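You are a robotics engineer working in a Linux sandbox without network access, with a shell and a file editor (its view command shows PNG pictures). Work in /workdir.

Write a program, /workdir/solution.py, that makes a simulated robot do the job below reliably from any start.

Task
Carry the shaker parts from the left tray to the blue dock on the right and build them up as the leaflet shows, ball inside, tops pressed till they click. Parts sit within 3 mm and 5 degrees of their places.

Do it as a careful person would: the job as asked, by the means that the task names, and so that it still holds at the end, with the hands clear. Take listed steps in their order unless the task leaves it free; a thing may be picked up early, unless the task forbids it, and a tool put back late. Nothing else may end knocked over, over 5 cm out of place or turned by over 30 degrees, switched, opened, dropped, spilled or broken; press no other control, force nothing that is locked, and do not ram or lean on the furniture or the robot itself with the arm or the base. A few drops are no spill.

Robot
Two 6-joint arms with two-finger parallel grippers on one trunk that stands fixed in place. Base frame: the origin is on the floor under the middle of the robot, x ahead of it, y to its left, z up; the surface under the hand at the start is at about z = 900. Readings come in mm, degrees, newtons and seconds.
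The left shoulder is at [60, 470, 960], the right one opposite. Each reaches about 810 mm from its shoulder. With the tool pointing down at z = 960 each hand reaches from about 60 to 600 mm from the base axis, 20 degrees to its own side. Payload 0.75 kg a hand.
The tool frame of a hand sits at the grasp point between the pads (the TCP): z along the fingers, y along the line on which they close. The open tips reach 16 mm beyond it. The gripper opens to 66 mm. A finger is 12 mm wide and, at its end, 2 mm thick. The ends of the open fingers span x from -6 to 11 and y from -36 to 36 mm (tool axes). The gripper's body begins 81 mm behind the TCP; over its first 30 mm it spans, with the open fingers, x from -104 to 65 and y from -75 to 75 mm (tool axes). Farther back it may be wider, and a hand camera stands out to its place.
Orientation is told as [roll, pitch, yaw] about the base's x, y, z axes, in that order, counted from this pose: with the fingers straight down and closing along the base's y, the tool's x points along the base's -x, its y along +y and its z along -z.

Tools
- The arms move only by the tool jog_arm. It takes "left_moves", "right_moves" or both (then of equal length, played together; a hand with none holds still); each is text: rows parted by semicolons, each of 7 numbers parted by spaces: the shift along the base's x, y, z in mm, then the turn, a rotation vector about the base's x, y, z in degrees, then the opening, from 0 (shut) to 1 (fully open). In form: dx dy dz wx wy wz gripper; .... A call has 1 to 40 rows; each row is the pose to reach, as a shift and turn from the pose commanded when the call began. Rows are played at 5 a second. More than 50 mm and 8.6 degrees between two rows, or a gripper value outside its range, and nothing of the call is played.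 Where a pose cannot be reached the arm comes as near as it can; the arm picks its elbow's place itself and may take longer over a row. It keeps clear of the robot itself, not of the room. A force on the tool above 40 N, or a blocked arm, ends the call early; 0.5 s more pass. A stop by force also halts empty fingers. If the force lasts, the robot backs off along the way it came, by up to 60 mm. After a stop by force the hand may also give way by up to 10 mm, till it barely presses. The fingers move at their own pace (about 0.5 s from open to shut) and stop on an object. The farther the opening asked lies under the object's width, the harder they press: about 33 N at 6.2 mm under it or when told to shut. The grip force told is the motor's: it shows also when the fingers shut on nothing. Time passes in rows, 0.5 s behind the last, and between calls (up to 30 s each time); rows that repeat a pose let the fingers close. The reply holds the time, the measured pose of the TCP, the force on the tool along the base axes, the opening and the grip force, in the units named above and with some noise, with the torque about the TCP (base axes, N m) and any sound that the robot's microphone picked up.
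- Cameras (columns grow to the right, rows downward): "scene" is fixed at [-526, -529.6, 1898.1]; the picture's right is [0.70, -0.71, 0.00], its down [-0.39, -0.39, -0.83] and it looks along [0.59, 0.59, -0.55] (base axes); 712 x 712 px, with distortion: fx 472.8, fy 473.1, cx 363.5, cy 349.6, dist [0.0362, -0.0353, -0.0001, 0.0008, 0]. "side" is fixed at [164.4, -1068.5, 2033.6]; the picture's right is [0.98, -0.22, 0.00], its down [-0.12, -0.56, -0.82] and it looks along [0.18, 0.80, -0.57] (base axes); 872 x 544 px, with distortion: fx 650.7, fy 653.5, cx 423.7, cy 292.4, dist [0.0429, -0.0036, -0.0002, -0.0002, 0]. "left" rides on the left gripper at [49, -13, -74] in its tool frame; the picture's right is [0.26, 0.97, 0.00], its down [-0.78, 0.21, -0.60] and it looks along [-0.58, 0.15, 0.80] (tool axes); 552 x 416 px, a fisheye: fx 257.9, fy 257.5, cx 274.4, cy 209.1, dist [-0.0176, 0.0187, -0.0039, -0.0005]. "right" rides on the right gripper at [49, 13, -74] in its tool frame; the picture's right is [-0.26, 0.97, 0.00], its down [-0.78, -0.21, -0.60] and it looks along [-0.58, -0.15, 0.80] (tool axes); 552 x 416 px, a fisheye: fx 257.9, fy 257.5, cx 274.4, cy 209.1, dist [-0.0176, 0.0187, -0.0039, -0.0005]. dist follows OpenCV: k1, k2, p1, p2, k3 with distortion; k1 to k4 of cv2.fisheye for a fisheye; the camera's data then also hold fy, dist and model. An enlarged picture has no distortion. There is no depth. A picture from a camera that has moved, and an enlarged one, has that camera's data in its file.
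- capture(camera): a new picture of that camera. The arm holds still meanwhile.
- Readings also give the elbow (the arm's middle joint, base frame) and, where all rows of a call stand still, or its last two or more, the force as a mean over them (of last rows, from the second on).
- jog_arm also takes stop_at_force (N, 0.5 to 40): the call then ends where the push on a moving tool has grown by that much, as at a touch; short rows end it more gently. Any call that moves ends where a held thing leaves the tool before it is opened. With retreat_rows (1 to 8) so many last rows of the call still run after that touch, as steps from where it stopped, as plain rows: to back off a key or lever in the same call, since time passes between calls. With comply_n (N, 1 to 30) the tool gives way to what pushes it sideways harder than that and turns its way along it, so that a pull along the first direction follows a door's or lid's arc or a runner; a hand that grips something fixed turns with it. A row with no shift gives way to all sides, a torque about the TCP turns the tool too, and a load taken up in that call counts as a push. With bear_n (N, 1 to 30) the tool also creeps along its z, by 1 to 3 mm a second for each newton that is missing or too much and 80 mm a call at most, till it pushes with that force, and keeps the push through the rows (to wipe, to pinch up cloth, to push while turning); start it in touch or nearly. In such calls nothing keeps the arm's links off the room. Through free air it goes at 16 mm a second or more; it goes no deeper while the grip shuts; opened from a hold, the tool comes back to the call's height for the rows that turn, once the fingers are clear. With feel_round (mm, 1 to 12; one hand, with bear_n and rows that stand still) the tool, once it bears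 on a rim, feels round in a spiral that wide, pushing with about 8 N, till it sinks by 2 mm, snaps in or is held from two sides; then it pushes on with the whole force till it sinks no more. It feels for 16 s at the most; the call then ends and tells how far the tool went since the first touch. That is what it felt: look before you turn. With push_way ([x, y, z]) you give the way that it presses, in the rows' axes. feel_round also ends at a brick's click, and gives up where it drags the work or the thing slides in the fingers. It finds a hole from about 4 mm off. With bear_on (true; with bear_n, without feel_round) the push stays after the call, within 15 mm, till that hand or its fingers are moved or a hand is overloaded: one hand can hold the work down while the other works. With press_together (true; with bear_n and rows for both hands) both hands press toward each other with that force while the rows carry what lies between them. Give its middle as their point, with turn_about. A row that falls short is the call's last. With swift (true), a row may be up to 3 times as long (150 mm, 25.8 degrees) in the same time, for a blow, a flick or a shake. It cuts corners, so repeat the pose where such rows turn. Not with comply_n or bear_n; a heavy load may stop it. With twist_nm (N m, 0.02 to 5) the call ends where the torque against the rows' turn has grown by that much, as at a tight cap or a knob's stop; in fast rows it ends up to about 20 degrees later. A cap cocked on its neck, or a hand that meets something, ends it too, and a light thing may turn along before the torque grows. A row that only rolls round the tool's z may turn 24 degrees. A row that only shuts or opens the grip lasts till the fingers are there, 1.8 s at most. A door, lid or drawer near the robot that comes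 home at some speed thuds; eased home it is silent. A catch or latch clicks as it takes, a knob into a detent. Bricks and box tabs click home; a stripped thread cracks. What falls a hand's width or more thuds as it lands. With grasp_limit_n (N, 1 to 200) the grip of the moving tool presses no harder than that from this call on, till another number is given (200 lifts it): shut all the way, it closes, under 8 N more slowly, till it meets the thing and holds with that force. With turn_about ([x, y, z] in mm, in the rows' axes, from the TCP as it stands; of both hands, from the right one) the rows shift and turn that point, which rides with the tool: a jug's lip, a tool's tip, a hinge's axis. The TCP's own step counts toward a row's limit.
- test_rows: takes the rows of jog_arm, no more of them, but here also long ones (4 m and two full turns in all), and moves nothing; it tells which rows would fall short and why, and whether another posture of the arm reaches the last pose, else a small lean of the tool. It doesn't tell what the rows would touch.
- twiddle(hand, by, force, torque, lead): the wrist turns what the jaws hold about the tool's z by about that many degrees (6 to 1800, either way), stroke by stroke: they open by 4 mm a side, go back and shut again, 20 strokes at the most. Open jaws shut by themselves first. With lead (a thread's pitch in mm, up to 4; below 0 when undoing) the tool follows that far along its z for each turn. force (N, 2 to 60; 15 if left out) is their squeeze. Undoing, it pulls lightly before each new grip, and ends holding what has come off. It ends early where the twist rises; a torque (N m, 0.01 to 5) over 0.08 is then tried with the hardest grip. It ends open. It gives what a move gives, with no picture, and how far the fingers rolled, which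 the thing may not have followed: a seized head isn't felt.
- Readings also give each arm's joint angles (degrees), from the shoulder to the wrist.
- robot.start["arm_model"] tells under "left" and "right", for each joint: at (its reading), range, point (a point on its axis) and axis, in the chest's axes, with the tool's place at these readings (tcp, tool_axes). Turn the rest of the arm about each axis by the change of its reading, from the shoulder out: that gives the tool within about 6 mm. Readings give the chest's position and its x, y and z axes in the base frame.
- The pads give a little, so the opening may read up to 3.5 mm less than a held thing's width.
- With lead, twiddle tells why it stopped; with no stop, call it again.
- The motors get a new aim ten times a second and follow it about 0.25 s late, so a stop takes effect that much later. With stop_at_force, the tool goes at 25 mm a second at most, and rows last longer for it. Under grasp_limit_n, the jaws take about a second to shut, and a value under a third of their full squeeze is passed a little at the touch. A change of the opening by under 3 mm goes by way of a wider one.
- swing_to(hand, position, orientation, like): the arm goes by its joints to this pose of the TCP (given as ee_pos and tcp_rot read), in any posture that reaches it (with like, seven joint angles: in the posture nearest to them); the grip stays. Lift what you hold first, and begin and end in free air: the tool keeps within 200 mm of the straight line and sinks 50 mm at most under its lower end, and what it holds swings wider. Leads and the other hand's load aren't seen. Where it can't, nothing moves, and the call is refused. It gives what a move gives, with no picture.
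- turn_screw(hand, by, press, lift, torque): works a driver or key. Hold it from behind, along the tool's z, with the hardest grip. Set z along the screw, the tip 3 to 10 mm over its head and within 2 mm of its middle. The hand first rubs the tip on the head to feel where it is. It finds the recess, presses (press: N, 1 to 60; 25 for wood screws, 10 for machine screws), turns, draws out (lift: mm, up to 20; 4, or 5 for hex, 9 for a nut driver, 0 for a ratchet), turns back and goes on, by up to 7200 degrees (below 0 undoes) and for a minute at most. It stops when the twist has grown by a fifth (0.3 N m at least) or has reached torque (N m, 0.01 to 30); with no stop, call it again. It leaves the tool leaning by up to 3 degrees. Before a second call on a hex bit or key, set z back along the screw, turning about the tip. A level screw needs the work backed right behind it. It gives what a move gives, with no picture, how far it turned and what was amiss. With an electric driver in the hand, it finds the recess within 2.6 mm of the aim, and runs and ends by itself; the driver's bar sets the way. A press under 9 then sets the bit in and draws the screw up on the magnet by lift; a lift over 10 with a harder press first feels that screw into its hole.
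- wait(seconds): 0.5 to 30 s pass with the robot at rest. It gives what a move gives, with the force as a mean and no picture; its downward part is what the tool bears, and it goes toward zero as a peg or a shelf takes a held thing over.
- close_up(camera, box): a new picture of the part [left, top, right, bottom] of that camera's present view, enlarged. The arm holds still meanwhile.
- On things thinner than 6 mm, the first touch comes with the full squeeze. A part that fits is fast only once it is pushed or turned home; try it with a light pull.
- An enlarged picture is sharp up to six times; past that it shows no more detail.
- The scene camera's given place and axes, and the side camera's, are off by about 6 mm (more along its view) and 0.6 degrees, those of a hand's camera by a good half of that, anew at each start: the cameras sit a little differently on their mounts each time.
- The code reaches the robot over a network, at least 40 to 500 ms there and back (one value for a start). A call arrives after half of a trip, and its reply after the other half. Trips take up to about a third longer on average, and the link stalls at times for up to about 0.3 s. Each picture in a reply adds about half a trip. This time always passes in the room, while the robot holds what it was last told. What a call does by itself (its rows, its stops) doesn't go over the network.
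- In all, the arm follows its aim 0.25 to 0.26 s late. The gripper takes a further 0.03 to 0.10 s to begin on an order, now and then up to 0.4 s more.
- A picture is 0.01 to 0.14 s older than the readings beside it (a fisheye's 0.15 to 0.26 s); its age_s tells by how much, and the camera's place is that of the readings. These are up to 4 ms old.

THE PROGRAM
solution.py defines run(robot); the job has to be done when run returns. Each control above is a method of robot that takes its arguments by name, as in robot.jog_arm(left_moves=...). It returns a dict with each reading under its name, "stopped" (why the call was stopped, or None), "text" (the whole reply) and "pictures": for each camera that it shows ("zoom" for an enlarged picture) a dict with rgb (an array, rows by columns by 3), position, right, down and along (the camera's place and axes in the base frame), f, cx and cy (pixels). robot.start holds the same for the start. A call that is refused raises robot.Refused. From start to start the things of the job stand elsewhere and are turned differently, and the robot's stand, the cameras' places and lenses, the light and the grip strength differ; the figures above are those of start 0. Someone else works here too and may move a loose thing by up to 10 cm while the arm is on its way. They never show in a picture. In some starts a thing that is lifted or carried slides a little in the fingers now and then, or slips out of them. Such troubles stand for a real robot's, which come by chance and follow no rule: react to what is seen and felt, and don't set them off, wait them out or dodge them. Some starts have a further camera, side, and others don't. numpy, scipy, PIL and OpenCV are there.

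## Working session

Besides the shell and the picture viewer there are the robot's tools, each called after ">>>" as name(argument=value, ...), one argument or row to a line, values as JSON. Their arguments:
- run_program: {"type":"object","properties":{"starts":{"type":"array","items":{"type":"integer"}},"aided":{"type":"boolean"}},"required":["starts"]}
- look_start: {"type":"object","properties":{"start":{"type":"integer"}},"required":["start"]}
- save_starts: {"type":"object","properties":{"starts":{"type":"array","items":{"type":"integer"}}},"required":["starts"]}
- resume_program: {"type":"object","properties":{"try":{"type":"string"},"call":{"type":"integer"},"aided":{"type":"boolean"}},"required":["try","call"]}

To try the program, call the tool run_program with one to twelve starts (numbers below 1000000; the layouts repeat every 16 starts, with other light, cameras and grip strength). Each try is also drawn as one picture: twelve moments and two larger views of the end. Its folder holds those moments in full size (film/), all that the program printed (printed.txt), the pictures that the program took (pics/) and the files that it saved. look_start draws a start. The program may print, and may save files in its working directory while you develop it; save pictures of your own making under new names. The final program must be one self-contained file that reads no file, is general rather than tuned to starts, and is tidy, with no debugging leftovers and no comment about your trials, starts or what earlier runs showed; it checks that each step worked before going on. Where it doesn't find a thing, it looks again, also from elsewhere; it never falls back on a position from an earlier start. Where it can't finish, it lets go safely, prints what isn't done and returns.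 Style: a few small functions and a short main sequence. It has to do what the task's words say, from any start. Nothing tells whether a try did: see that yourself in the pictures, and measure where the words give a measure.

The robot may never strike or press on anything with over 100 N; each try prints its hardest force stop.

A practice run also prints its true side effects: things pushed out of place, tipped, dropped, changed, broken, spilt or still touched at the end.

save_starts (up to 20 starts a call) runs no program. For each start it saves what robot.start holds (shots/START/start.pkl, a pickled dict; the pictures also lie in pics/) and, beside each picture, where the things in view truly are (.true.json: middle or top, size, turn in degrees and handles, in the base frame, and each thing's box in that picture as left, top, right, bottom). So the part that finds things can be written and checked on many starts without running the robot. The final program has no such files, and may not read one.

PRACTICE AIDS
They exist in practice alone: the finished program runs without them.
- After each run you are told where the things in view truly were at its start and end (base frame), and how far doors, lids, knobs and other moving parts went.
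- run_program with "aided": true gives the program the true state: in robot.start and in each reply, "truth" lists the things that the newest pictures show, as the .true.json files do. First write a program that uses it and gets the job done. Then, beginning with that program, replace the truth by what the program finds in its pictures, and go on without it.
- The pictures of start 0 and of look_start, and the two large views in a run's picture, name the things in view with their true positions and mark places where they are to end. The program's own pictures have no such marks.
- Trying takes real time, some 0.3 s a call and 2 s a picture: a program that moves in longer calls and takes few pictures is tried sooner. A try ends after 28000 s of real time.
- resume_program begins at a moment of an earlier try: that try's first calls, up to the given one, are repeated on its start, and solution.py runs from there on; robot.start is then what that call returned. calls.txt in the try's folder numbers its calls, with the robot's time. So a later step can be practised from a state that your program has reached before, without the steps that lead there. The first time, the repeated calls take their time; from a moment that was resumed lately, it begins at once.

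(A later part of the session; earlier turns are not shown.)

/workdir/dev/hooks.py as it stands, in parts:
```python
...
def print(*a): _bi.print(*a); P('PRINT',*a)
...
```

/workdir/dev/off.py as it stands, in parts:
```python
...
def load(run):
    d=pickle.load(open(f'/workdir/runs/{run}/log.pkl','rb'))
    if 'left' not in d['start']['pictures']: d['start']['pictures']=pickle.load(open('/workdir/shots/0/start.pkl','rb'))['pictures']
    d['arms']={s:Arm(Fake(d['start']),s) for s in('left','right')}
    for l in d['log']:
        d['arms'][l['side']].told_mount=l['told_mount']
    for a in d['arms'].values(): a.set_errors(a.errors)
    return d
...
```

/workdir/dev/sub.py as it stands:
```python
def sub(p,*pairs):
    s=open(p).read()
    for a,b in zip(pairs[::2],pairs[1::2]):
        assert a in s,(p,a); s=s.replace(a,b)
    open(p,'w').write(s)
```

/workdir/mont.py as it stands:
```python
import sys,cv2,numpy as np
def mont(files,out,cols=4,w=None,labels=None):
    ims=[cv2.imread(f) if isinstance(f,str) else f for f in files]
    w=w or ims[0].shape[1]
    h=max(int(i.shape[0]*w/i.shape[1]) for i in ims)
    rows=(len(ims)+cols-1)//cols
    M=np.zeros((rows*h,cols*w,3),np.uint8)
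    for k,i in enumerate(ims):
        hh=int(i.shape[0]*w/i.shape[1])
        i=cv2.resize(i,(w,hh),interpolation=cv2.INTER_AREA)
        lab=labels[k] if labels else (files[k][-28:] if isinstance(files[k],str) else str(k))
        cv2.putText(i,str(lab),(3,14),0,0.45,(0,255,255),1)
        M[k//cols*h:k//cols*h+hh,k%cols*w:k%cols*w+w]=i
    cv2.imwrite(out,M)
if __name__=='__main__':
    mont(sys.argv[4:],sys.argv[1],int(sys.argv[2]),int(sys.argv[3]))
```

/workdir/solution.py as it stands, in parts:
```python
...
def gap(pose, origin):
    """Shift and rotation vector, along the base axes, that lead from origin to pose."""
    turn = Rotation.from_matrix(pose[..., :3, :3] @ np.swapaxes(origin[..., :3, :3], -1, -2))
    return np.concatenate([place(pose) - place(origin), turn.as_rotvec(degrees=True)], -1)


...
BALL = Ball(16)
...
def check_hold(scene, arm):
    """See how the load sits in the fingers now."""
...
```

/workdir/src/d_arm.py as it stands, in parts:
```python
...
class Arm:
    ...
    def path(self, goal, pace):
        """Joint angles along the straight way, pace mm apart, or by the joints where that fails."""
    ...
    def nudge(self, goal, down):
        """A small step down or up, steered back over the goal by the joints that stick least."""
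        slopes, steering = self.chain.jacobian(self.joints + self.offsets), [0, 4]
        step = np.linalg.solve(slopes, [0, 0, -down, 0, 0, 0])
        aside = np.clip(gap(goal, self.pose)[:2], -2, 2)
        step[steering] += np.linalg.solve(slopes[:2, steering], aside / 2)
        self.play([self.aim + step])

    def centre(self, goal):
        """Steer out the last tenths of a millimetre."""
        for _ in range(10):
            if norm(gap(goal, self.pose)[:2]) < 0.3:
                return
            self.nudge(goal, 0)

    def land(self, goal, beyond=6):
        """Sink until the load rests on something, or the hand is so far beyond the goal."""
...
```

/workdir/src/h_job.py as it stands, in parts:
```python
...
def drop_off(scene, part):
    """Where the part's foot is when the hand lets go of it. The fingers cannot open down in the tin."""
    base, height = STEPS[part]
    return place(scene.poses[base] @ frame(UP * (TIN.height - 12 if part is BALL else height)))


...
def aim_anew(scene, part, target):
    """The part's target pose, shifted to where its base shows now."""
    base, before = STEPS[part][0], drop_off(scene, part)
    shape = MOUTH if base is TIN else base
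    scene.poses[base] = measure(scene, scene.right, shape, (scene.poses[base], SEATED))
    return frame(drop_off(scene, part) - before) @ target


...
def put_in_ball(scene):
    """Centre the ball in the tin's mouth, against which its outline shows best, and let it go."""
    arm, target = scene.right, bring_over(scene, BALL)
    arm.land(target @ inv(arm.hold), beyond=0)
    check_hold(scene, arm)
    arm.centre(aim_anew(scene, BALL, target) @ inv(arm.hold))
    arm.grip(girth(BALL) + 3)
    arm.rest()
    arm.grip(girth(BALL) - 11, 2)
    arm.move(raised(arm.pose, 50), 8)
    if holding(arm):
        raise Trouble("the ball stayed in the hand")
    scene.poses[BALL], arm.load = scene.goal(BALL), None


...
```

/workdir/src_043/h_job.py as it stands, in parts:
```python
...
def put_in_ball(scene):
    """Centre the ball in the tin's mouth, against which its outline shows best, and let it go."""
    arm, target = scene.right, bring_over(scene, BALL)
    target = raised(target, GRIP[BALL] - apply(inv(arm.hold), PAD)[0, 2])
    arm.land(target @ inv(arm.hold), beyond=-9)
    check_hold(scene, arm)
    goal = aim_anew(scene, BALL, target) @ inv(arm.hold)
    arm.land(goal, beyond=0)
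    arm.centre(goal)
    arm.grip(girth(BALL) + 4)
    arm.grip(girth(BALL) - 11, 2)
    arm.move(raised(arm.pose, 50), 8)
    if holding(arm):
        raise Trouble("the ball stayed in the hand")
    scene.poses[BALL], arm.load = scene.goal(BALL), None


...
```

```bash
cd /workdir && python - <<'EOF'
import sys; sys.path.insert(0,'dev')
from sub import sub
sub('src/h_job.py','TIN.height - 12','TIN.height - 16',
'''    arm.land(target @ inv(arm.hold), beyond=0)
    check_hold(scene, arm)
    arm.centre(aim_anew(scene, BALL, target) @ inv(arm.hold))
''','''    arm.land(target @ inv(arm.hold), beyond=-9)
    check_hold(scene, arm)
    arm.land(aim_anew(scene, BALL, target) @ inv(arm.hold), beyond=0)
''')
sub('src/d_arm.py','''    def centre(self, goal):
        """Steer out the last tenths of a millimetre."""
        for _ in range(10):
            if norm(gap(goal, self.pose)[:2]) < 0.3:
                return
            self.nudge(goal, 0)

''','')
EOF
awk 'length>105' src/*.py; bash dev/build.sh final; wc solution.py; python -m pyflakes solution.py 2>/dev/null
```

```text
 1419  7806 64927 solution.py
```

>>> run_program(
  starts=[11212,11213,11214,11215,11216,11217,11218,11219,11220,11221,11222,11223],
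)

```text
start 11212: the program ran to its end; ended at 1118 s after 702 calls; force stops 0; side effects: none; picture: runs/052_start11212/film.png
truly, at the start (base frame, mm): shaker tin middle [309.0, 379.0, 957.0], turned 9.0 degrees; chilling ball middle [513.0, 366.0, 916.0], turned -16.0 degrees; copper jigger middle [492.0, 101.0, 935.0], turned -179.0 degrees; strainer top middle [330.0, 206.0, 930.0], turned -144.0 degrees; shaker cap middle [445.0, -11.0, 911.0], turned 32.0 degrees; drying tray middle [341.0, 296.0, 906.0], turned -91.0 degrees; lane three send button middle [557.0, -30.0, 902.0], slid to -0.0 (shut 0.0, open 2.0); plastic cup middle [350.0, 510.0, 944.0], turned -90.0 degrees; lane two send button middle [571.0, 202.0, 902.0], slid to -0.0 (shut 0.0, open 2.0); shaker dock middle [370.0, -370.0, 920.0], turned -90.0 degrees; plastic cup middle [460.0, 510.0, 944.0], turned 10.0 degrees; lane four send button middle [561.0, -262.0, 902.0], slid to -0.0 (shut 0.0, open 2.0)
truly, at the end (base frame, mm): shaker tin middle [371.0, -338.0, 969.0], turned -64.0 degrees; chilling ball middle [371.0, -338.0, 936.0], turned -108.0 degrees; copper jigger middle [369.0, -415.0, 951.0], turned -166.0 degrees; strainer top middle [371.0, -338.0, 1039.0], turned 155.0 degrees; shaker cap middle [371.0, -338.0, 1062.0], turned 4.0 degrees; plastic cup middle [350.0, 510.0, 944.0], turned -90.0 degrees; plastic cup middle [310.0, 610.0, 944.0], turned 60.0 degrees; shaker dock middle [370.0, -370.0, 920.0], turned -90.0 degrees; drying tray middle [341.0, 296.0, 906.0], turned -91.0 degrees; plastic cup middle [460.0, 510.0, 944.0], turned 10.0 degrees; plastic cup middle [420.0, 600.0, 944.0], turned -40.0 degrees; tall glass middle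 [350.0, 740.0, 975.0], turned -90.0 degrees; lid middle [530.0, 750.0, 1129.0], turned -70.0 degrees
truly, parts that move: lane three send button slides from 0 (shut) to 2 (open) mm: -0 at the start, -0 to -0 on the way, -0 at the end; lane two send button slides from 0 (shut) to 2 (open) mm: -0 at the start, -0 to -0 on the way, -0 at the end; lane four send button slides from 0 (shut) to 2 (open) mm: -0 at the start, -0 to -0 on the way, -0 at the end; lane five send button slides from 0 (shut) to 2 (open) mm: -0 at the start, -0 to -0 on the way, -0 at the end; lane one send button slides from 0 (shut) to 2 (open) mm: -0 at the start, -0 to -0 on the way, -0 at the end; shaker lid turns from 0 (shut) to 100 (open) degrees: 100 at the start, 100 to 100 on the way, 100 at the end
Mishap: the tin does not show where it was expected.
The shaker is built.

start 11213: the program ran to its end; ended at 790 s after 466 calls; force stops 0; side effects: none; picture: runs/052_start11213/film.png
truly, at the start (base frame, mm): shaker tin middle [519.0, 508.0, 953.0], turned 141.0 degrees; chilling ball middle [344.0, 567.0, 916.0], turned 13.0 degrees; copper jigger middle [362.0, 400.0, 939.0], turned -82.0 degrees; strainer top middle [380.0, 249.0, 930.0], turned -70.0 degrees; shaker cap middle [361.0, 338.0, 915.0], turned -59.0 degrees; drying tray middle [383.0, 346.0, 906.0], turned -70.0 degrees; shaker dock middle [370.0, -270.0, 920.0], turned -90.0 degrees; plastic cup middle [350.0, 611.0, 944.0], turned -90.0 degrees; sponge middle [320.0, -710.0, 916.0]; plastic cup middle [460.0, 610.0, 944.0], turned 10.0 degrees; lane five send button middle [579.0, -394.0, 902.0], slid to -0.0 (shut 0.0, open 2.0); lane two send button middle [571.0, 302.0,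 902.0], slid to -0.0 (shut 0.0, open 2.0); plastic cup middle [310.0, 710.0, 944.0], turned 60.0 degrees; plastic cup middle [420.0, 700.0, 944.0], turned -40.0 degrees; lane six send button middle [613.0, -627.0, 902.0], slid to -0.0 (shut 0.0, open 2.0); lane one send button middle [600.0, 537.0, 902.0], slid to -0.0 (shut 0.0, open 2.0)
truly, at the end (base frame, mm): shaker tin middle [779.0, 504.0, 864.0], turned -101.0 degrees; chilling ball middle [344.0, 567.0, 916.0], turned 13.0 degrees; copper jigger middle [362.0, 400.0, 939.0], turned -82.0 degrees; strainer top middle [380.0, 249.0, 930.0], turned -70.0 degrees; shaker cap middle [361.0, 338.0, 915.0], turned -59.0 degrees; plastic cup middle [350.0, 611.0, 944.0], turned -90.0 degrees; drying tray middle [383.0, 346.0, 906.0], turned -70.0 degrees; shaker dock middle [370.0, -270.0, 920.0], turned -90.0 degrees; plastic cup middle [460.0, 610.0, 944.0], turned 10.0 degrees; plastic cup middle [310.0, 710.0, 944.0], turned 60.0 degrees; sponge middle [320.0, -710.0, 916.0]; plastic cup middle [420.0, 700.0, 944.0], turned -40.0 degrees
truly, parts that move: lane five send button slides from 0 (shut) to 2 (open) mm: -0 at the start, -0 to -0 on the way, -0 at the end; lane two send button slides from 0 (shut) to 2 (open) mm: -0 at the start, -0 to -0 on the way, -0 at the end; lane six send button slides from 0 (shut) to 2 (open) mm: -0 at the start, -0 to -0 on the way, -0 at the end; lane one send button slides from 0 (shut) to 2 (open) mm: -0 at the start, -0 to -0 on the way, -0 at the end; lane four send button slides from 0 (shut) to 2 (open) mm: -0 at the start, -0 to -0 on the way, -0 at the end; lane three send button slides from 0 (shut) to 2 (open) mm: -0 at the start, -0 to -0 on the way,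 -0 at the end; shaker lid turns from 0 (shut) to 100 (open) degrees: 100 at the start, 100 to 100 on the way, 100 at the end
Mishap: the left arm was stopped: stopped in row 10 (left hand): the held thing left the tool; the commanded pose is now the measured one.
Giving up: the tin is nowhere to be seen.
Not done: tin, ball, strainer, cap, jigger.

start 11214: the program ran to its end; ended at 1049 s after 751 calls; force stops 0; side effects: none; picture: runs/052_start11214/film.png
truly, at the start (base frame, mm): shaker tin middle [386.0, 380.0, 957.0], turned -172.0 degrees; chilling ball middle [554.0, 337.0, 916.0], turned -53.0 degrees; copper jigger middle [472.0, 89.0, 935.0], turned -81.0 degrees; strainer top middle [382.0, 235.0, 930.0], turned -104.0 degrees; shaker cap middle [541.0, 183.0, 911.0], turned -36.0 degrees; drying tray middle [403.0, 289.0, 906.0], turned -90.0 degrees; plastic cup middle [400.0, 510.0, 944.0], turned -90.0 degrees; plastic cup middle [510.0, 510.0, 944.0], turned 10.0 degrees; lane two send button middle [621.0, 202.0, 902.0], slid to -0.0 (shut 0.0, open 2.0); lane three send button middle [607.0, -30.0, 902.0], slid to -0.0 (shut 0.0, open 2.0); plastic cup middle [360.0, 610.0, 944.0], turned 60.0 degrees; shaker dock middle [420.0, -370.0, 920.0], turned -90.0 degrees; plastic cup middle [470.0, 600.0, 944.0], turned -40.0 degrees; lane one send button middle [650.0, 437.0, 902.0], slid to -0.0 (shut 0.0, open 2.0); lane four send button middle [611.0, -261.0, 902.0], slid to -0.0 (shut 0.0, open 2.0)
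truly, at the end (base frame, mm): shaker tin middle [421.0, -338.0, 969.0], turned 109.0 degrees; chilling ball middle [420.0, -338.0, 936.0], turned -142.0 degrees; copper jigger middle [419.0, -415.0, 951.0], turned -72.0 degrees; strainer top middle [421.0, -338.0, 1039.0], turned -163.0 degrees; shaker cap middle [421.0, -338.0, 1062.0], turned -106.0 degrees; plastic cup middle [400.0, 510.0, 944.0], turned -90.0 degrees; plastic cup middle [360.0, 610.0, 944.0], turned 60.0 degrees; shaker dock middle [420.0, -370.0, 920.0], turned -90.0 degrees; drying tray middle [403.0, 289.0, 906.0], turned -90.0 degrees; plastic cup middle [510.0, 510.0, 944.0], turned 10.0 degrees; plastic cup middle [470.0, 600.0, 944.0], turned -40.0 degrees; tall glass middle [400.0, 740.0, 975.0], turned -90.0 degrees
truly, parts that move: lane two send button slides from 0 (shut) to 2 (open) mm: -0 at the start, -0 to -0 on the way, -0 at the end; lane three send button slides from 0 (shut) to 2 (open) mm: -0 at the start, -0 to -0 on the way, -0 at the end; lane one send button slides from 0 (shut) to 2 (open) mm: -0 at the start, -0 to -0 on the way, -0 at the end; lane four send button slides from 0 (shut) to 2 (open) mm: -0 at the start, -0 to -0 on the way, -0 at the end; lane five send button slides from 0 (shut) to 2 (open) mm: -0 at the start, -0 to -0 on the way, -0 at the end; lane six send button slides from 0 (shut) to 2 (open) mm: -0 at the start, -0 to -0 on the way, -0 at the end
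The shaker is built.

start 11215: the program ran to its end; ended at 878 s after 683 calls; force stops 0; side effects: none; picture: runs/052_start11215/film.png
truly, at the start (base frame, mm): shaker tin middle [343.0, 303.0, 957.0], turned -156.0 degrees; chilling ball middle [470.0, 307.0, 920.0], turned -164.0 degrees; copper jigger middle [562.0, 233.0, 935.0], turned -171.0 degrees; strainer top middle [370.0, 145.0, 930.0], turned -90.0 degrees; shaker cap middle [325.0, 24.0, 911.0], turned -3.0 degrees; drying tray middle [405.0, 235.0, 906.0], turned -90.0 degrees; plastic cup middle [400.0, 460.0, 944.0], turned -90.0 degrees; plastic cup middle [510.0, 460.0, 944.0], turned 10.0 degrees; lane three send button middle [607.0, -80.0, 902.0], slid to -0.0 (shut 0.0, open 2.0); plastic cup middle [360.0, 560.0, 944.0], turned 60.0 degrees; lane two send button middle [621.0, 152.0, 902.0], slid to -0.0 (shut 0.0, open 2.0); plastic cup middle [470.0, 550.0, 944.0], turned -40.0 degrees; shaker dock middle [420.0, -420.0, 920.0], turned -90.0 degrees
truly, at the end (base frame, mm): shaker tin middle [421.0, -388.0, 969.0], turned 133.0 degrees; chilling ball middle [420.0, -388.0, 936.0], turned 93.0 degrees; copper jigger middle [421.0, -465.0, 951.0], turned -166.0 degrees; strainer top middle [421.0, -388.0, 1039.0], turned -90.0 degrees; shaker cap middle [421.0, -388.0, 1062.0], turned -56.0 degrees; plastic cup middle [400.0, 460.0, 944.0], turned -90.0 degrees; plastic cup middle [360.0, 560.0, 944.0], turned 60.0 degrees; shaker dock middle [420.0, -420.0, 920.0], turned -90.0 degrees; plastic cup middle [470.0, 550.0, 944.0], turned -40.0 degrees; plastic cup middle [510.0, 460.0, 944.0], turned 10.0 degrees; tall glass middle [400.0, 690.0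, 975.0], turned -90.0 degrees; drying tray middle [405.0, 235.0, 906.0], turned -90.0 degrees; lid middle [580.0, 700.0, 1129.0], turned -70.0 degrees
truly, parts that move: lane three send button slides from 0 (shut) to 2 (open) mm: -0 at the start, -0 to -0 on the way, -0 at the end; lane two send button slides from 0 (shut) to 2 (open) mm: -0 at the start, -0 to -0 on the way, -0 at the end; lane four send button slides from 0 (shut) to 2 (open) mm: -0 at the start, -0 to -0 on the way, -0 at the end; lane five send button slides from 0 (shut) to 2 (open) mm: -0 at the start, -0 to -0 on the way, -0 at the end; lane six send button slides from 0 (shut) to 2 (open) mm: -0 at the start, -0 to -0 on the way, -0 at the end; lane one send button slides from 0 (shut) to 2 (open) mm: -0 at the start, -0 to -0 on the way, -0 at the end
Mishap: the left arm was stopped: stopped in row 9 (left hand): the held thing left the tool; the commanded pose is now the measured one.
The shaker is built.

start 11216: the program ran to its end; ended at 996 s after 703 calls; force stops 0; side effects: none; picture: runs/052_start11216/film.png
truly, at the start (base frame, mm): shaker tin middle [351.0, 403.0, 957.0], turned -86.0 degrees; chilling ball middle [452.0, 402.0, 920.0], turned -67.0 degrees; copper jigger middle [394.0, 336.0, 939.0], turned 103.0 degrees; strainer top middle [365.0, 209.0, 930.0], turned -6.0 degrees; shaker cap middle [574.0, 373.0, 911.0], turned 25.0 degrees; plastic cup middle [400.0, 510.0, 944.0], turned -90.0 degrees; drying tray middle [402.0, 311.0, 906.0], turned -86.0 degrees; plastic cup middle [360.0, 610.0, 944.0], turned 60.0 degrees; shaker dock middle [420.0, -370.0, 920.0], turned -90.0 degrees; plastic cup middle [510.0, 510.0, 944.0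], turned 10.0 degrees; plastic cup middle [470.0, 600.0, 944.0], turned -40.0 degrees; tall glass middle [400.0, 740.0, 975.0], turned -90.0 degrees; lane one send button middle [650.0, 437.0, 902.0], slid to -0.0 (shut 0.0, open 2.0); lane five send button middle [629.0, -494.0, 902.0], slid to -0.0 (shut 0.0, open 2.0); lane two send button middle [621.0, 202.0, 902.0], slid to -0.0 (shut 0.0, open 2.0); jigger middle [600.0, 630.0, 944.0], turned -90.0 degrees
truly, at the end (base frame, mm): shaker tin middle [421.0, -338.0, 969.0], turned -160.0 degrees; chilling ball middle [420.0, -339.0, 936.0], turned -134.0 degrees; copper jigger middle [420.0, -415.0, 951.0], turned 99.0 degrees; strainer top middle [421.0, -338.0, 1039.0], turned -63.0 degrees; shaker cap middle [421.0, -338.0, 1062.0], turned -70.0 degrees; plastic cup middle [400.0, 510.0, 944.0], turned -90.0 degrees; plastic cup middle [360.0, 610.0, 944.0], turned 60.0 degrees; shaker dock middle [420.0, -370.0, 920.0], turned -90.0 degrees; drying tray middle [402.0, 311.0, 906.0], turned -86.0 degrees; plastic cup middle [510.0, 510.0, 944.0], turned 10.0 degrees; plastic cup middle [470.0, 600.0, 944.0], turned -40.0 degrees; tall glass middle [400.0, 740.0, 975.0], turned -90.0 degrees
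truly, parts that move: lane one send button slides from 0 (shut) to 2 (open) mm: -0 at the start, -0 to -0 on the way, -0 at the end; lane five send button slides from 0 (shut) to 2 (open) mm: -0 at the start, -0 to -0 on the way, -0 at the end; lane two send button slides from 0 (shut) to 2 (open) mm: -0 at the start, -0 to -0 on the way, -0 at the end; lane four send button slides from 0 (shut) to 2 (open) mm: -0 at the start, -0 to -0 on the way, -0 at the end; lane three send button slides from 0 (shut) to 2 (open) mm: -0 at the start, -0 to -0 on the way, -0 at the end; shaker lid turns from 0 (shut) to 100 (open) degrees: 100 at the start, 100 to 100 on the way, 100 at the end
The shaker is built.

start 11217: the program ran to its end; ended at 1026 s after 754 calls; force stops 0; side effects: none; picture: runs/052_start11217/film.png
truly, at the start (base frame, mm): shaker tin middle [588.0, 390.0, 953.0], turned 57.0 degrees; chilling ball middle [487.0, 454.0, 920.0], turned 18.0 degrees; copper jigger middle [537.0, 42.0, 935.0], turned 157.0 degrees; strainer top middle [447.0, 254.0, 930.0], turned -135.0 degrees; shaker cap middle [376.0, 454.0, 915.0], turned 140.0 degrees; drying tray middle [447.0, 341.0, 906.0], turned -90.0 degrees; plastic cup middle [450.0, 560.0, 944.0], turned -90.0 degrees; shaker dock middle [470.0, -320.0, 920.0], turned -90.0 degrees; plastic cup middle [560.0, 560.0, 944.0], turned 10.0 degrees; sponge middle [420.0, -760.0, 916.0]; lane two send button middle [671.0, 252.0, 902.0], slid to -0.0 (shut 0.0, open 2.0); plastic cup middle [410.0, 660.0, 944.0], turned 60.0 degrees; plastic cup middle [520.0, 650.0, 944.0], turned -40.0 degrees
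truly, at the end (base frame, mm): shaker tin middle [470.0, -287.0, 969.0], turned -10.0 degrees; chilling ball middle [469.0, -288.0, 936.0], turned -147.0 degrees; copper jigger middle [471.0, -365.0, 951.0], turned 132.0 degrees; strainer top middle [470.0, -287.0, 1039.0], turned 178.0 degrees; shaker cap middle [470.0, -287.0, 1062.0], turned -73.0 degrees; plastic cup middle [450.0, 560.0, 944.0], turned -90.0 degrees; shaker dock middle [470.0, -320.0, 920.0], turned -90.0 degrees; drying tray middle [447.0, 341.0, 906.0], turned -90.0 degrees; plastic cup middle [410.0, 660.0, 944.0], turned 60.0 degrees; plastic cup middle [560.0, 560.0, 944.0], turned 10.0 degrees; plastic cup middle [520.0, 650.0, 944.0], turned -40.0 degrees
truly, parts that move: lane two send button slides from 0 (shut) to 2 (open) mm: -0 at the start, -0 to -0 on the way, -0 at the end; lane four send button slides from 0 (shut) to 2 (open) mm: -0 at the start, -0 to -0 on the way, -0 at the end; lane five send button slides from 0 (shut) to 2 (open) mm: -0 at the start, -0 to -0 on the way, -0 at the end; lane three send button slides from 0 (shut) to 2 (open) mm: -0 at the start, -0 to -0 on the way, -0 at the end; lane six send button slides from 0 (shut) to 2 (open) mm: -0 at the start, -0 to -0 on the way, -0 at the end; lane one send button slides from 0 (shut) to 2 (open) mm: -0 at the start, -0 to -0 on the way, -0 at the end; shaker lid turns from 0 (shut) to 100 (open) degrees: 100 at the start, 100 to 100 on the way, 100 at the end
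Mishap: the tin does not show where it was expected.
The shaker is built.

start 11218: the program ran to its end; ended at 985 s after 698 calls; force stops 0; side effects: none; picture: runs/052_start11218/film.png
truly, at the start (base frame, mm): shaker tin middle [421.0, 320.0, 957.0], turned -156.0 degrees; chilling ball middle [514.0, 359.0, 916.0], turned 33.0 degrees; copper jigger middle [301.0, 334.0, 939.0], turned 41.0 degrees; strainer top middle [407.0, 167.0, 926.0], turned 40.0 degrees; shaker cap middle [240.0, 415.0, 911.0], turned -57.0 degrees; shaker dock middle [370.0, -270.0, 920.0], turned -90.0 degrees; drying tray middle [355.0, 385.0, 906.0], turned -90.0 degrees; sponge middle [320.0, -710.0, 916.0]; lane five send button middle [579.0, -394.0, 902.0], slid to -0.0 (shut 0.0, open 2.0); plastic cup middle [350.0, 610.0, 944.0], turned -90.0 degrees; lane six send button middle [613.0, -627.0, 902.0], slid to -0.0 (shut 0.0, open 2.0); plastic cup middle [460.0, 610.0, 944.0], turned 10.0 degrees
truly, at the end (base frame, mm): shaker tin middle [370.0, -237.0, 969.0], turned 146.0 degrees; chilling ball middle [372.0, -235.0, 936.0], turned -31.0 degrees; copper jigger middle [370.0, -314.0, 951.0], turned 45.0 degrees; strainer top middle [370.0, -237.0, 1039.0], turned 5.0 degrees; shaker cap middle [370.0, -237.0, 1062.0], turned -136.0 degrees; drying tray middle [355.0, 385.0, 906.0], turned -90.0 degrees; plastic cup middle [350.0, 610.0, 944.0], turned -90.0 degrees; shaker dock middle [370.0, -270.0, 920.0], turned -90.0 degrees; plastic cup middle [460.0, 610.0, 944.0], turned 10.0 degrees; plastic cup middle [310.0, 710.0, 944.0], turned 60.0 degrees; sponge middle [320.0, -710.0, 916.0]; plastic cup middle [420.0, 700.0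, 944.0], turned -40.0 degrees; lane five send button middle [579.0, -394.0, 902.0], slid to -0.0 (shut 0.0, open 2.0)
truly, parts that move: lane five send button slides from 0 (shut) to 2 (open) mm: -0 at the start, -0 to -0 on the way, -0 at the end; lane six send button slides from 0 (shut) to 2 (open) mm: -0 at the start, -0 to -0 on the way, -0 at the end; lane four send button slides from 0 (shut) to 2 (open) mm: -0 at the start, -0 to -0 on the way, -0 at the end; lane three send button slides from 0 (shut) to 2 (open) mm: -0 at the start, -0 to -0 on the way, -0 at the end; lane two send button slides from 0 (shut) to 2 (open) mm: -0 at the start, -0 to -0 on the way, -0 at the end; lane one send button slides from 0 (shut) to 2 (open) mm: -0 at the start, -0 to -0 on the way, -0 at the end
Mishap: the tin does not show where it was expected.
The shaker is built.

start 11219: the program ran to its end; ended at 849 s after 628 calls; force stops 0; side effects: none; picture: runs/052_start11219/film.png
truly, at the start (base frame, mm): shaker tin middle [252.0, 371.0, 953.0], turned -40.0 degrees; chilling ball middle [361.0, 292.0, 920.0], turned -59.0 degrees; copper jigger middle [431.0, -8.0, 935.0], turned 92.0 degrees; strainer top middle [288.0, 87.0, 930.0], turned -110.0 degrees; shaker cap middle [362.0, 66.0, 915.0], turned -100.0 degrees; drying tray middle [341.0, 177.0, 906.0], turned -89.0 degrees; plastic cup middle [350.0, 410.0, 944.0], turned -90.0 degrees; plastic cup middle [460.0, 410.0, 944.0], turned 10.0 degrees; lane three send button middle [557.0, -130.0, 902.0], slid to -0.0 (shut 0.0, open 2.0); lane two send button middle [571.0, 102.0, 902.0], slid to -0.0 (shut 0.0, open 2.0); plastic cup middle [310.0, 510.0, 944.0], turned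 60.0 degrees; plastic cup middle [420.0, 500.0, 944.0], turned -40.0 degrees; lane one send button middle [600.0, 336.0, 902.0], slid to -0.0 (shut 0.0, open 2.0)
truly, at the end (base frame, mm): shaker tin middle [371.0, -438.0, 969.0], turned -67.0 degrees; chilling ball middle [375.0, -436.0, 936.0], turned 107.0 degrees; copper jigger middle [371.0, -515.0, 951.0], turned 135.0 degrees; strainer top middle [371.0, -438.0, 1039.0], turned 160.0 degrees; shaker cap middle [371.0, -438.0, 1062.0], turned 176.0 degrees; plastic cup middle [310.0, 510.0, 944.0], turned 60.0 degrees; plastic cup middle [350.0, 410.0, 944.0], turned -90.0 degrees; plastic cup middle [420.0, 500.0, 944.0], turned -40.0 degrees; shaker dock middle [370.0, -470.0, 920.0], turned -90.0 degrees; tall glass middle [350.0, 640.0, 975.0], turned -90.0 degrees; plastic cup middle [460.0, 410.0, 944.0], turned 10.0 degrees; lid middle [530.0, 650.0, 1129.0], turned -70.0 degrees; drying tray middle [341.0, 177.0, 906.0], turned -89.0 degrees; orange juice bottle middle [530.0, 650.0, 1016.0], turned -70.0 degrees; jigger middle [550.0, 530.0, 944.0], turned -90.0 degrees; lane four send button middle [561.0, -362.0, 902.0], slid to -0.0 (shut 0.0, open 2.0)
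truly, parts that move: lane three send button slides from 0 (shut) to 2 (open) mm: -0 at the start, -0 to -0 on the way, -0 at the end; lane two send button slides from 0 (shut) to 2 (open) mm: -0 at the start, -0 to -0 on the way, -0 at the end; lane one send button slides from 0 (shut) to 2 (open) mm: -0 at the start, -0 to -0 on the way, -0 at the end; lane four send button slides from 0 (shut) to 2 (open) mm: -0 at the start, -0 to -0 on the way, -0 at the end; lane five send button slides from 0 (shut) to 2 (open) mm: -0 at the start, -0 to -0 on the way, -0 at the end; lane six send button slides from 0 (shut) to 2 (open) mm: -0 at the start, -0 to -0 on the way, -0 at the end
Mishap: the tin does not show where it was expected.
The shaker is built.

start 11220: the program ran to its end; ended at 995 s after 712 calls; force stops 0; side effects: none; picture: runs/052_start11220/film.png
truly, at the start (base frame, mm): shaker tin middle [360.0, 380.0, 957.0], turned -90.0 degrees; chilling ball middle [456.0, 403.0, 920.0], turned -147.0 degrees; copper jigger middle [534.0, 162.0, 935.0], turned -84.0 degrees; strainer top middle [372.0, 227.0, 930.0], turned 91.0 degrees; shaker cap middle [285.0, 202.0, 911.0], turned 43.0 degrees; drying tray middle [405.0, 285.0, 906.0], turned -90.0 degrees; shaker dock middle [420.0, -370.0, 920.0], turned -90.0 degrees; plastic cup middle [400.0, 510.0, 944.0], turned -90.0 degrees; plastic cup middle [510.0, 510.0, 944.0], turned 10.0 degrees; plastic cup middle [360.0, 610.0, 944.0], turned 60.0 degrees; plastic cup middle [470.0, 600.0, 944.0], turned -40.0 degrees; lane two send button middle [621.0, 202.0, 902.0], slid to -0.0 (shut 0.0, open 2.0); lane five send button middle [629.0, -494.0, 902.0], slid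 to -0.0 (shut 0.0, open 2.0); sponge middle [370.0, -810.0, 916.0]
truly, at the end (base frame, mm): shaker tin middle [421.0, -338.0, 969.0], turned -169.0 degrees; chilling ball middle [419.0, -338.0, 936.0], turned -159.0 degrees; copper jigger middle [420.0, -415.0, 951.0], turned -76.0 degrees; strainer top middle [421.0, -338.0, 1039.0], turned 33.0 degrees; shaker cap middle [421.0, -338.0, 1062.0], turned -51.0 degrees; plastic cup middle [400.0, 510.0, 944.0], turned -90.0 degrees; plastic cup middle [360.0, 610.0, 944.0], turned 60.0 degrees; shaker dock middle [420.0, -370.0, 920.0], turned -90.0 degrees; drying tray middle [405.0, 285.0, 906.0], turned -90.0 degrees; plastic cup middle [510.0, 510.0, 944.0], turned 10.0 degrees; plastic cup middle [470.0, 600.0, 944.0], turned -40.0 degrees; tall glass middle [400.0, 740.0, 975.0], turned -90.0 degrees
truly, parts that move: lane two send button slides from 0 (shut) to 2 (open) mm: -0 at the start, -0 to -0 on the way, -0 at the end; lane five send button slides from 0 (shut) to 2 (open) mm: -0 at the start, -0 to -0 on the way, -0 at the end; lane four send button slides from 0 (shut) to 2 (open) mm: -0 at the start, -0 to -0 on the way, -0 at the end; lane three send button slides from 0 (shut) to 2 (open) mm: -0 at the start, -0 to -0 on the way, -0 at the end; lane six send button slides from 0 (shut) to 2 (open) mm: -0 at the start, -0 to -0 on the way, -0 at the end; lane one send button slides from 0 (shut) to 2 (open) mm: -0 at the start, -0 to -0 on the way, -0 at the end
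The shaker is built.

start 11221: the program ran to its end; ended at 1000 s after 700 calls; force stops 0; side effects: none; picture: runs/052_start11221/film.png
truly, at the start (base frame, mm): shaker tin middle [433.0, 377.0, 957.0], turned -18.0 degrees; chilling ball middle [557.0, 342.0, 916.0], turned 44.0 degrees; copper jigger middle [550.0, 192.0, 935.0], turned 174.0 degrees; strainer top middle [365.0, 181.0, 930.0], turned -89.0 degrees; shaker cap middle [406.0, 249.0, 915.0], turned -11.0 degrees; drying tray middle [398.0, 272.0, 906.0], turned -89.0 degrees; shaker dock middle [420.0, -370.0, 920.0], turned -90.0 degrees; plastic cup middle [400.0, 510.0, 944.0], turned -90.0 degrees; lane two send button middle [621.0, 202.0, 902.0], slid to -0.0 (shut 0.0, open 2.0); plastic cup middle [510.0, 510.0, 944.0], turned 10.0 degrees; lane five send button middle [629.0, -494.0, 902.0], slid to -0.0 (shut 0.0, open 2.0); sponge middle [370.0, -810.0, 916.0]; plastic cup middle [360.0, 610.0, 944.0], turned 60.0 degrees
truly, at the end (base frame, mm): shaker tin middle [421.0, -338.0, 969.0], turned -110.0 degrees; chilling ball middle [420.0, -339.0, 936.0], turned -44.0 degrees; copper jigger middle [419.0, -415.0, 951.0], turned 174.0 degrees; strainer top middle [421.0, -338.0, 1039.0], turned -140.0 degrees; shaker cap middle [421.0, -338.0, 1062.0], turned -84.0 degrees; plastic cup middle [400.0, 510.0, 944.0], turned -90.0 degrees; plastic cup middle [360.0, 610.0, 944.0], turned 60.0 degrees; shaker dock middle [420.0, -370.0, 920.0], turned -90.0 degrees; drying tray middle [398.0, 272.0, 906.0], turned -89.0 degrees; plastic cup middle [510.0, 510.0, 944.0], turned 10.0 degrees; plastic cup middle [470.0, 600.0, 944.0], turned -40.0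 degrees; tall glass middle [400.0, 740.0, 975.0], turned -90.0 degrees
truly, parts that move: lane two send button slides from 0 (shut) to 2 (open) mm: -0 at the start, -0 to -0 on the way, -0 at the end; lane five send button slides from 0 (shut) to 2 (open) mm: -0 at the start, -0 to -0 on the way, -0 at the end; lane four send button slides from 0 (shut) to 2 (open) mm: -0 at the start, -0 to -0 on the way, -0 at the end; lane three send button slides from 0 (shut) to 2 (open) mm: -0 at the start, -0 to -0 on the way, -0 at the end; lane six send button slides from 0 (shut) to 2 (open) mm: -0 at the start, -0 to -0 on the way, -0 at the end; lane one send button slides from 0 (shut) to 2 (open) mm: -0 at the start, -0 to -0 on the way, -0 at the end
The shaker is built.

start 11222: the program ran to its end; ended at 2126 s after 1088 calls; force stops 0; side effects: sk jigger on the floor; picture: runs/052_start11222/film.png
truly, at the start (base frame, mm): shaker tin middle [573.0, 245.0, 953.0], turned 57.0 degrees; chilling ball middle [438.0, 339.0, 920.0], turned -12.0 degrees; copper jigger middle [288.0, 140.0, 935.0], turned -180.0 degrees; strainer top middle [417.0, 52.0, 926.0], turned -171.0 degrees; shaker cap middle [528.0, 337.0, 911.0], turned -56.0 degrees; drying tray middle [405.0, 235.0, 906.0], turned -90.0 degrees; plastic cup middle [400.0, 460.0, 944.0], turned -90.0 degrees; plastic cup middle [510.0, 460.0, 944.0], turned 10.0 degrees; plastic cup middle [360.0, 560.0, 944.0], turned 60.0 degrees; plastic cup middle [470.0, 550.0, 944.0], turned -40.0 degrees; lane two send button middle [621.0, 152.0, 902.0], slid to -0.0 (shut 0.0, open 2.0); lane three send button middle [607.0, -80.0, 902.0], slid to -0.0 (shut 0.0, open 2.0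); lane one send button middle [650.0, 386.0, 902.0], slid to -0.0 (shut 0.0, open 2.0)
truly, at the end (base frame, mm): shaker tin middle [420.0, -388.0, 969.0], turned -31.0 degrees; chilling ball middle [419.0, -388.0, 936.0], turned 177.0 degrees; copper jigger middle [265.0, 137.0, 18.0], turned -112.0 degrees; strainer top middle [420.0, -388.0, 1039.0], turned 147.0 degrees; shaker cap middle [420.0, -388.0, 1062.0], turned -84.0 degrees; plastic cup middle [400.0, 460.0, 944.0], turned -90.0 degrees; plastic cup middle [360.0, 560.0, 944.0], turned 60.0 degrees; shaker dock middle [420.0, -420.0, 920.0], turned -90.0 degrees; plastic cup middle [470.0, 550.0, 944.0], turned -40.0 degrees; plastic cup middle [510.0, 460.0, 944.0], turned 10.0 degrees; tall glass middle [400.0, 690.0, 975.0], turned -90.0 degrees; drying tray middle [405.0, 235.0, 906.0], turned -90.0 degrees; lid middle [580.0, 700.0, 1129.0], turned -70.0 degrees
truly, parts that move: lane two send button slides from 0 (shut) to 2 (open) mm: -0 at the start, -0 to -0 on the way, -0 at the end; lane three send button slides from 0 (shut) to 2 (open) mm: -0 at the start, -0 to -0 on the way, -0 at the end; lane one send button slides from 0 (shut) to 2 (open) mm: -0 at the start, -0 to -0 on the way, -0 at the end; lane four send button slides from 0 (shut) to 2 (open) mm: -0 at the start, -0 to -0 on the way, -0 at the end; lane five send button slides from 0 (shut) to 2 (open) mm: -0 at the start, -0 to -0 on the way, -0 at the end; shaker lid turns from 0 (shut) to 100 (open) degrees: 100 at the start, 100 to 100 on the way, 100 at the end; lane six send button slides from 0 (shut) to 2 (open) mm: -0 at the start, -0 to -0 on the way, -0 at the end
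Mishap: the jigger is not in the right hand.
Mishap: the right arm was stopped: stopped in row 1 (right hand): the held thing left the tool; the commanded pose is now the measured one.
Giving up: the jigger is nowhere to be seen.
Not done: jigger.

start 11223: the program ran to its end; ended at 873 s after 680 calls; force stops 0; side effects: none; picture: runs/052_start11223/film.png
truly, at the start (base frame, mm): shaker tin middle [442.0, 135.0, 957.0], turned 178.0 degrees; chilling ball middle [566.0, 285.0, 916.0], turned -116.0 degrees; copper jigger middle [379.0, 320.0, 939.0], turned -178.0 degrees; strainer top middle [355.0, 150.0, 930.0], turned -91.0 degrees; shaker cap middle [532.0, 179.0, 911.0], turned 161.0 degrees; drying tray middle [392.0, 240.0, 906.0], turned -91.0 degrees; plastic cup middle [400.0, 460.0, 944.0], turned -90.0 degrees; plastic cup middle [510.0, 460.0, 944.0], turned 10.0 degrees; plastic cup middle [360.0, 560.0, 944.0], turned 60.0 degrees; plastic cup middle [470.0, 550.0, 944.0], turned -40.0 degrees; lane three send button middle [607.0, -80.0, 902.0], slid to -0.0 (shut 0.0, open 2.0); lane two send button middle [621.0, 152.0, 902.0], slid to -0.0 (shut 0.0, open 2.0); shaker dock middle [420.0, -420.0, 920.0], turned -90.0 degrees; lane one send button middle [650.0, 387.0, 902.0], slid to -0.0 (shut 0.0, open 2.0)
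truly, at the end (base frame, mm): shaker tin middle [421.0, -388.0, 969.0], turned 104.0 degrees; chilling ball middle [418.0, -388.0, 936.0], turned 148.0 degrees; copper jigger middle [419.0, -465.0, 951.0], turned -179.0 degrees; strainer top middle [421.0, -388.0, 1039.0], turned -150.0 degrees; shaker cap middle [421.0, -388.0, 1062.0], turned 84.0 degrees; plastic cup middle [400.0, 460.0, 944.0], turned -90.0 degrees; plastic cup middle [360.0, 560.0, 944.0], turned 60.0 degrees; shaker dock middle [420.0, -420.0, 920.0], turned -90.0 degrees; plastic cup middle [470.0, 550.0, 944.0], turned -40.0 degrees; plastic cup middle [510.0, 460.0, 944.0], turned 10.0 degrees; drying tray middle [392.0, 240.0, 906.0], turned -91.0 degrees; tall glass middle [400.0, 690.0, 975.0], turned -90.0 degrees; lid middle [580.0, 700.0, 1129.0], turned -70.0 degrees
truly, parts that move: lane three send button slides from 0 (shut) to 2 (open) mm: -0 at the start, -0 to -0 on the way, -0 at the end; lane two send button slides from 0 (shut) to 2 (open) mm: -0 at the start, -0 to -0 on the way, -0 at the end; lane one send button slides from 0 (shut) to 2 (open) mm: -0 at the start, -0 to -0 on the way, -0 at the end; lane four send button slides from 0 (shut) to 2 (open) mm: -0 at the start, -0 to -0 on the way, -0 at the end; lane five send button slides from 0 (shut) to 2 (open) mm: -0 at the start, -0 to -0 on the way, -0 at the end; lane six send button slides from 0 (shut) to 2 (open) mm: -0 at the start, -0 to -0 on the way, -0 at the end
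The shaker is built.
```

View /workdir/runs/052_start11213/film.png

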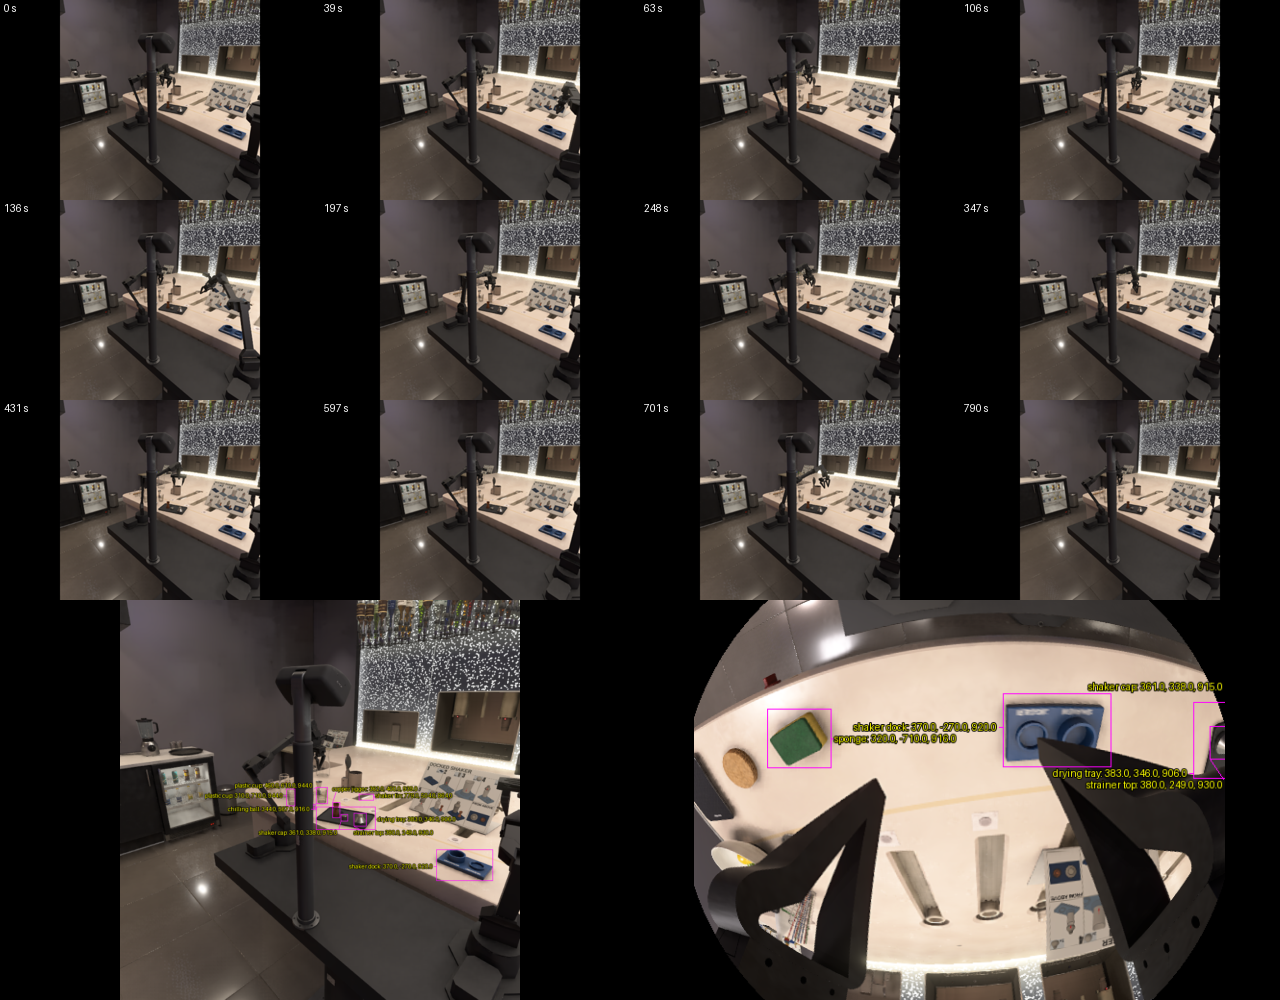

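```bash
cd /workdir; cp -r src src_052; cp solution.py solution_052.py; grep -n -i "left the tool\|stop" runs/052_start11213/calls.txt | cut -c1-300 | head; sed -n 150,160p runs/052_start11213/calls.txt | cut -c1-250; ls runs/052_start11213/pics | wc -l; ls runs/052_start11213/pics | head; ls dev
```

```text
150 216.1 s jog_arm
151 217.2 s wait
152 217.3 s close_up
153 220.7 s jog_arm
154 222.1 s jog_arm
155 225.3 s jog_arm
156 227.2 s jog_arm
157 228.3 s jog_arm
158 229.5 s wait
159 229.6 s capture
160 231.6 s jog_arm
508
000_left.json
000_left.png
000_right.json
000_right.png
000_scene.json
000_scene.png
000_side.json
000_side.png
002_left.json
002_left.png
CAL.pkl
KNOWN.pkl
PAIRS.pkl
X.pkl
an1.py
an2.py
ball.py
ball10.py
ball11.py
ball2.py
ball3.py
ball4.py
ball5.py
ball6.py
ball7.py
ball8.py
ball9.py
base.py
bias.py
build.sh
cal.py
cal1.pkl
cal2.py
caldata.py
calm.py
calm2.py
caltest.py
cand.py
cups.py
cut.py
det.py
drop.py
ev.py
exp1.py
exp2.py
exp3.py
exp4.py
exp5.py
exp6.py
exp7.py
exp8.py
exp9.py
expball.py
explib.py
expo.py
exppluck.py
expstep.py
exptamp.py
fallen.py
fitlib.py
flip.py
hollow.py
hooks.py
known.py
landrep.py
leaf.py
lk.py
margins.py
mk.py
mode.txt
multi.py
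obs.pkl
off.py
pairs.py
pairs2.py
pl.py
plantest.py
prof.py
quality.pkl
quality.py
rep.sh
replay.py
rim.py
rim2.py
rim3.py
sh.py
slab2.py
slides.py
steps.py
sub.py
t.py
thin.py
tin2.py
unaided.py
vario.py
```

```bash
cd /workdir && cat dev/unaided.py; cat dev/drop.py | head -40; python - <<'EOF'
import json,glob,os
for run,(a,b) in {'052_start11213':(130,175),'052_start11222':(590,680)}.items():
    calls={int(l.split()[0]):l.strip() for l in open(f'runs/{run}/calls.txt') if l[0].isdigit()}
    print(run, len(calls))
    fs=sorted(glob.glob(f'runs/{run}/pics/*.json'))
    print([os.path.basename(f)[:-5] for f in fs][:60])
    print(json.load(open(fs[20])))
EOF
```

```text
import json,glob,sys,cv2,numpy as np
sys.path[:0]=['/workdir']
from mont import mont
ims=[];lb=[]
for run in sys.argv[1:]:
    fs=sorted(glob.glob(f'runs/{run}/pics/*.json'))
    J=[json.load(open(f)) for f in fs]
    idx=[i for i,j in enumerate(J) if 'zoom' in fs[i] and j['position'][1]<-200 and 1170<j['position'][2]<1220 and i>45]
    print(run,[(i,J[i]['position']) for i in idx][:6])
    i=[i for i in idx if J[i-1]['position'][2]<1135 and J[i-2]['position'][2]<1135 and J[i-1]['position'][1]<-200][0]
    for k in(i-3,i-2,i-1,i):
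        ims.append(cv2.imread(fs[k][:-4]+'png')); lb.append(f'{run[9:]}:{k}')
mont(ims,'v/a.png',4,370,lb)


# ======== development: let go of each part once in mid-carry, to practise the recovery
_pl2=Arm.play; DROPPED={}; RNG=[]
def _pd(self,aims,openings=None):
    st=_stack()
    if not RNG: RNG.append(np.random.default_rng(int(abs(self.joints.sum())*1000)+globals().get('SEED',0)))
    if self.load and openings is None and DROPPED.get(self.load,0)<1 and ('travel' in st or 'bring_over' in st) and RNG[0].random()<len(aims)/45:
        k=RNG[0].integers(len(aims)); aims=list(aims[:k+3]); was=self.opening
        _pl2(self,aims,[was]*k+[min(was+25,66)]*(len(aims)-k)); P('INJECTED',self.load.name,place(self.pose@self.hold),st[:4])
        _pl2(self,[self.aim]*4,[self.opening]*2+[was]*2)
        DROPPED[self.load]=DROPPED.get(self.load,0)+1
        raise Trouble('injected drop')
    return _pl2(self,aims,openings)
Arm.play=_pd
052_start11213 466
['000_left', '000_right', '000_scene', '000_side', '002_left', '004_right', '009_right', '012_right', '016_right', '019_zoom', '021_zoom', '025_zoom', '029_zoom', '032_zoom', '036_zoom', '040_zoom', '045_zoom', '048_zoom', '053_left', '058_left', '061_left', '065_zoom', '066_zoom', '070_zoom', '074_zoom', '077_zoom', '081_zoom', '085_zoom', '088_zoom', '092_left', '096_zoom', '099_zoom', '103_zoom', '108_zoom', '112_zoom', '115_zoom', '120_zoom', '121_zoom', '122_zoom', '123_zoom', '126_zoom', '127_zoom', '131_zoom', '132_zoom', '136_zoom', '137_zoom', '138_zoom', '139_zoom', '142_zoom', '143_zoom', '144_zoom', '145_zoom', '149_zoom', '150_zoom', '153_zoom', '157_zoom', '161_zoom', '166_zoom', '175_zoom', '179_zoom']
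{'position': [247.5, 246.5, 1280.9], 'right': [0.4773, 0.8772, -0.0526], 'down': [0.6116, -0.2886, 0.7366], 'along': [0.631, -0.3837, -0.6743], 'f': 257.9, 'cx': 274.4, 'cy': 209.1, 'fy': 257.5, 'dist': [-0.0176, 0.0187, -0.0039, -0.0005], 'model': 'fisheye', 'age_s': 0.201}
052_start11222 1088
['000_left', '000_right', '000_scene', '000_side', '002_left', '004_right', '010_right', '014_right', '017_right', '021_zoom', '022_zoom', '026_zoom', '030_zoom', '034_zoom', '038_zoom', '042_zoom', '046_zoom', '050_zoom', '055_left', '059_left', '063_left', '066_zoom', '067_zoom', '072_zoom', '076_zoom', '080_zoom', '084_zoom', '088_zoom', '091_zoom', '095_left', '099_zoom', '1000_zoom', '1001_zoom', '1002_zoom', '1003_zoom', '1004_zoom', '1005_zoom', '1006_zoom', '1007_zoom', '1008_zoom', '1009_zoom', '1010_zoom', '1013_zoom', '1014_zoom', '1015_zoom', '1016_zoom', '1017_zoom', '1018_zoom', '1019_zoom', '1020_zoom', '1021_zoom', '1022_zoom', '1026_zoom', '1027_zoom', '1028_zoom', '1029_zoom', '102_zoom', '1030_zoom', '1033_zoom', '1034_zoom']
{'position': [246.6, 247.8, 1282.7], 'right': [0.4791, 0.8759, -0.0565], 'down': [0.6116, -0.2871, 0.7373], 'along': [0.6296, -0.3878, -0.6733], 'f': 257.9, 'cx': 274.4, 'cy': 209.1, 'fy': 257.5, 'dist': [-0.0176, 0.0187, -0.0039, -0.0005], 'model': 'fisheye', 'age_s': 0.195}
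```

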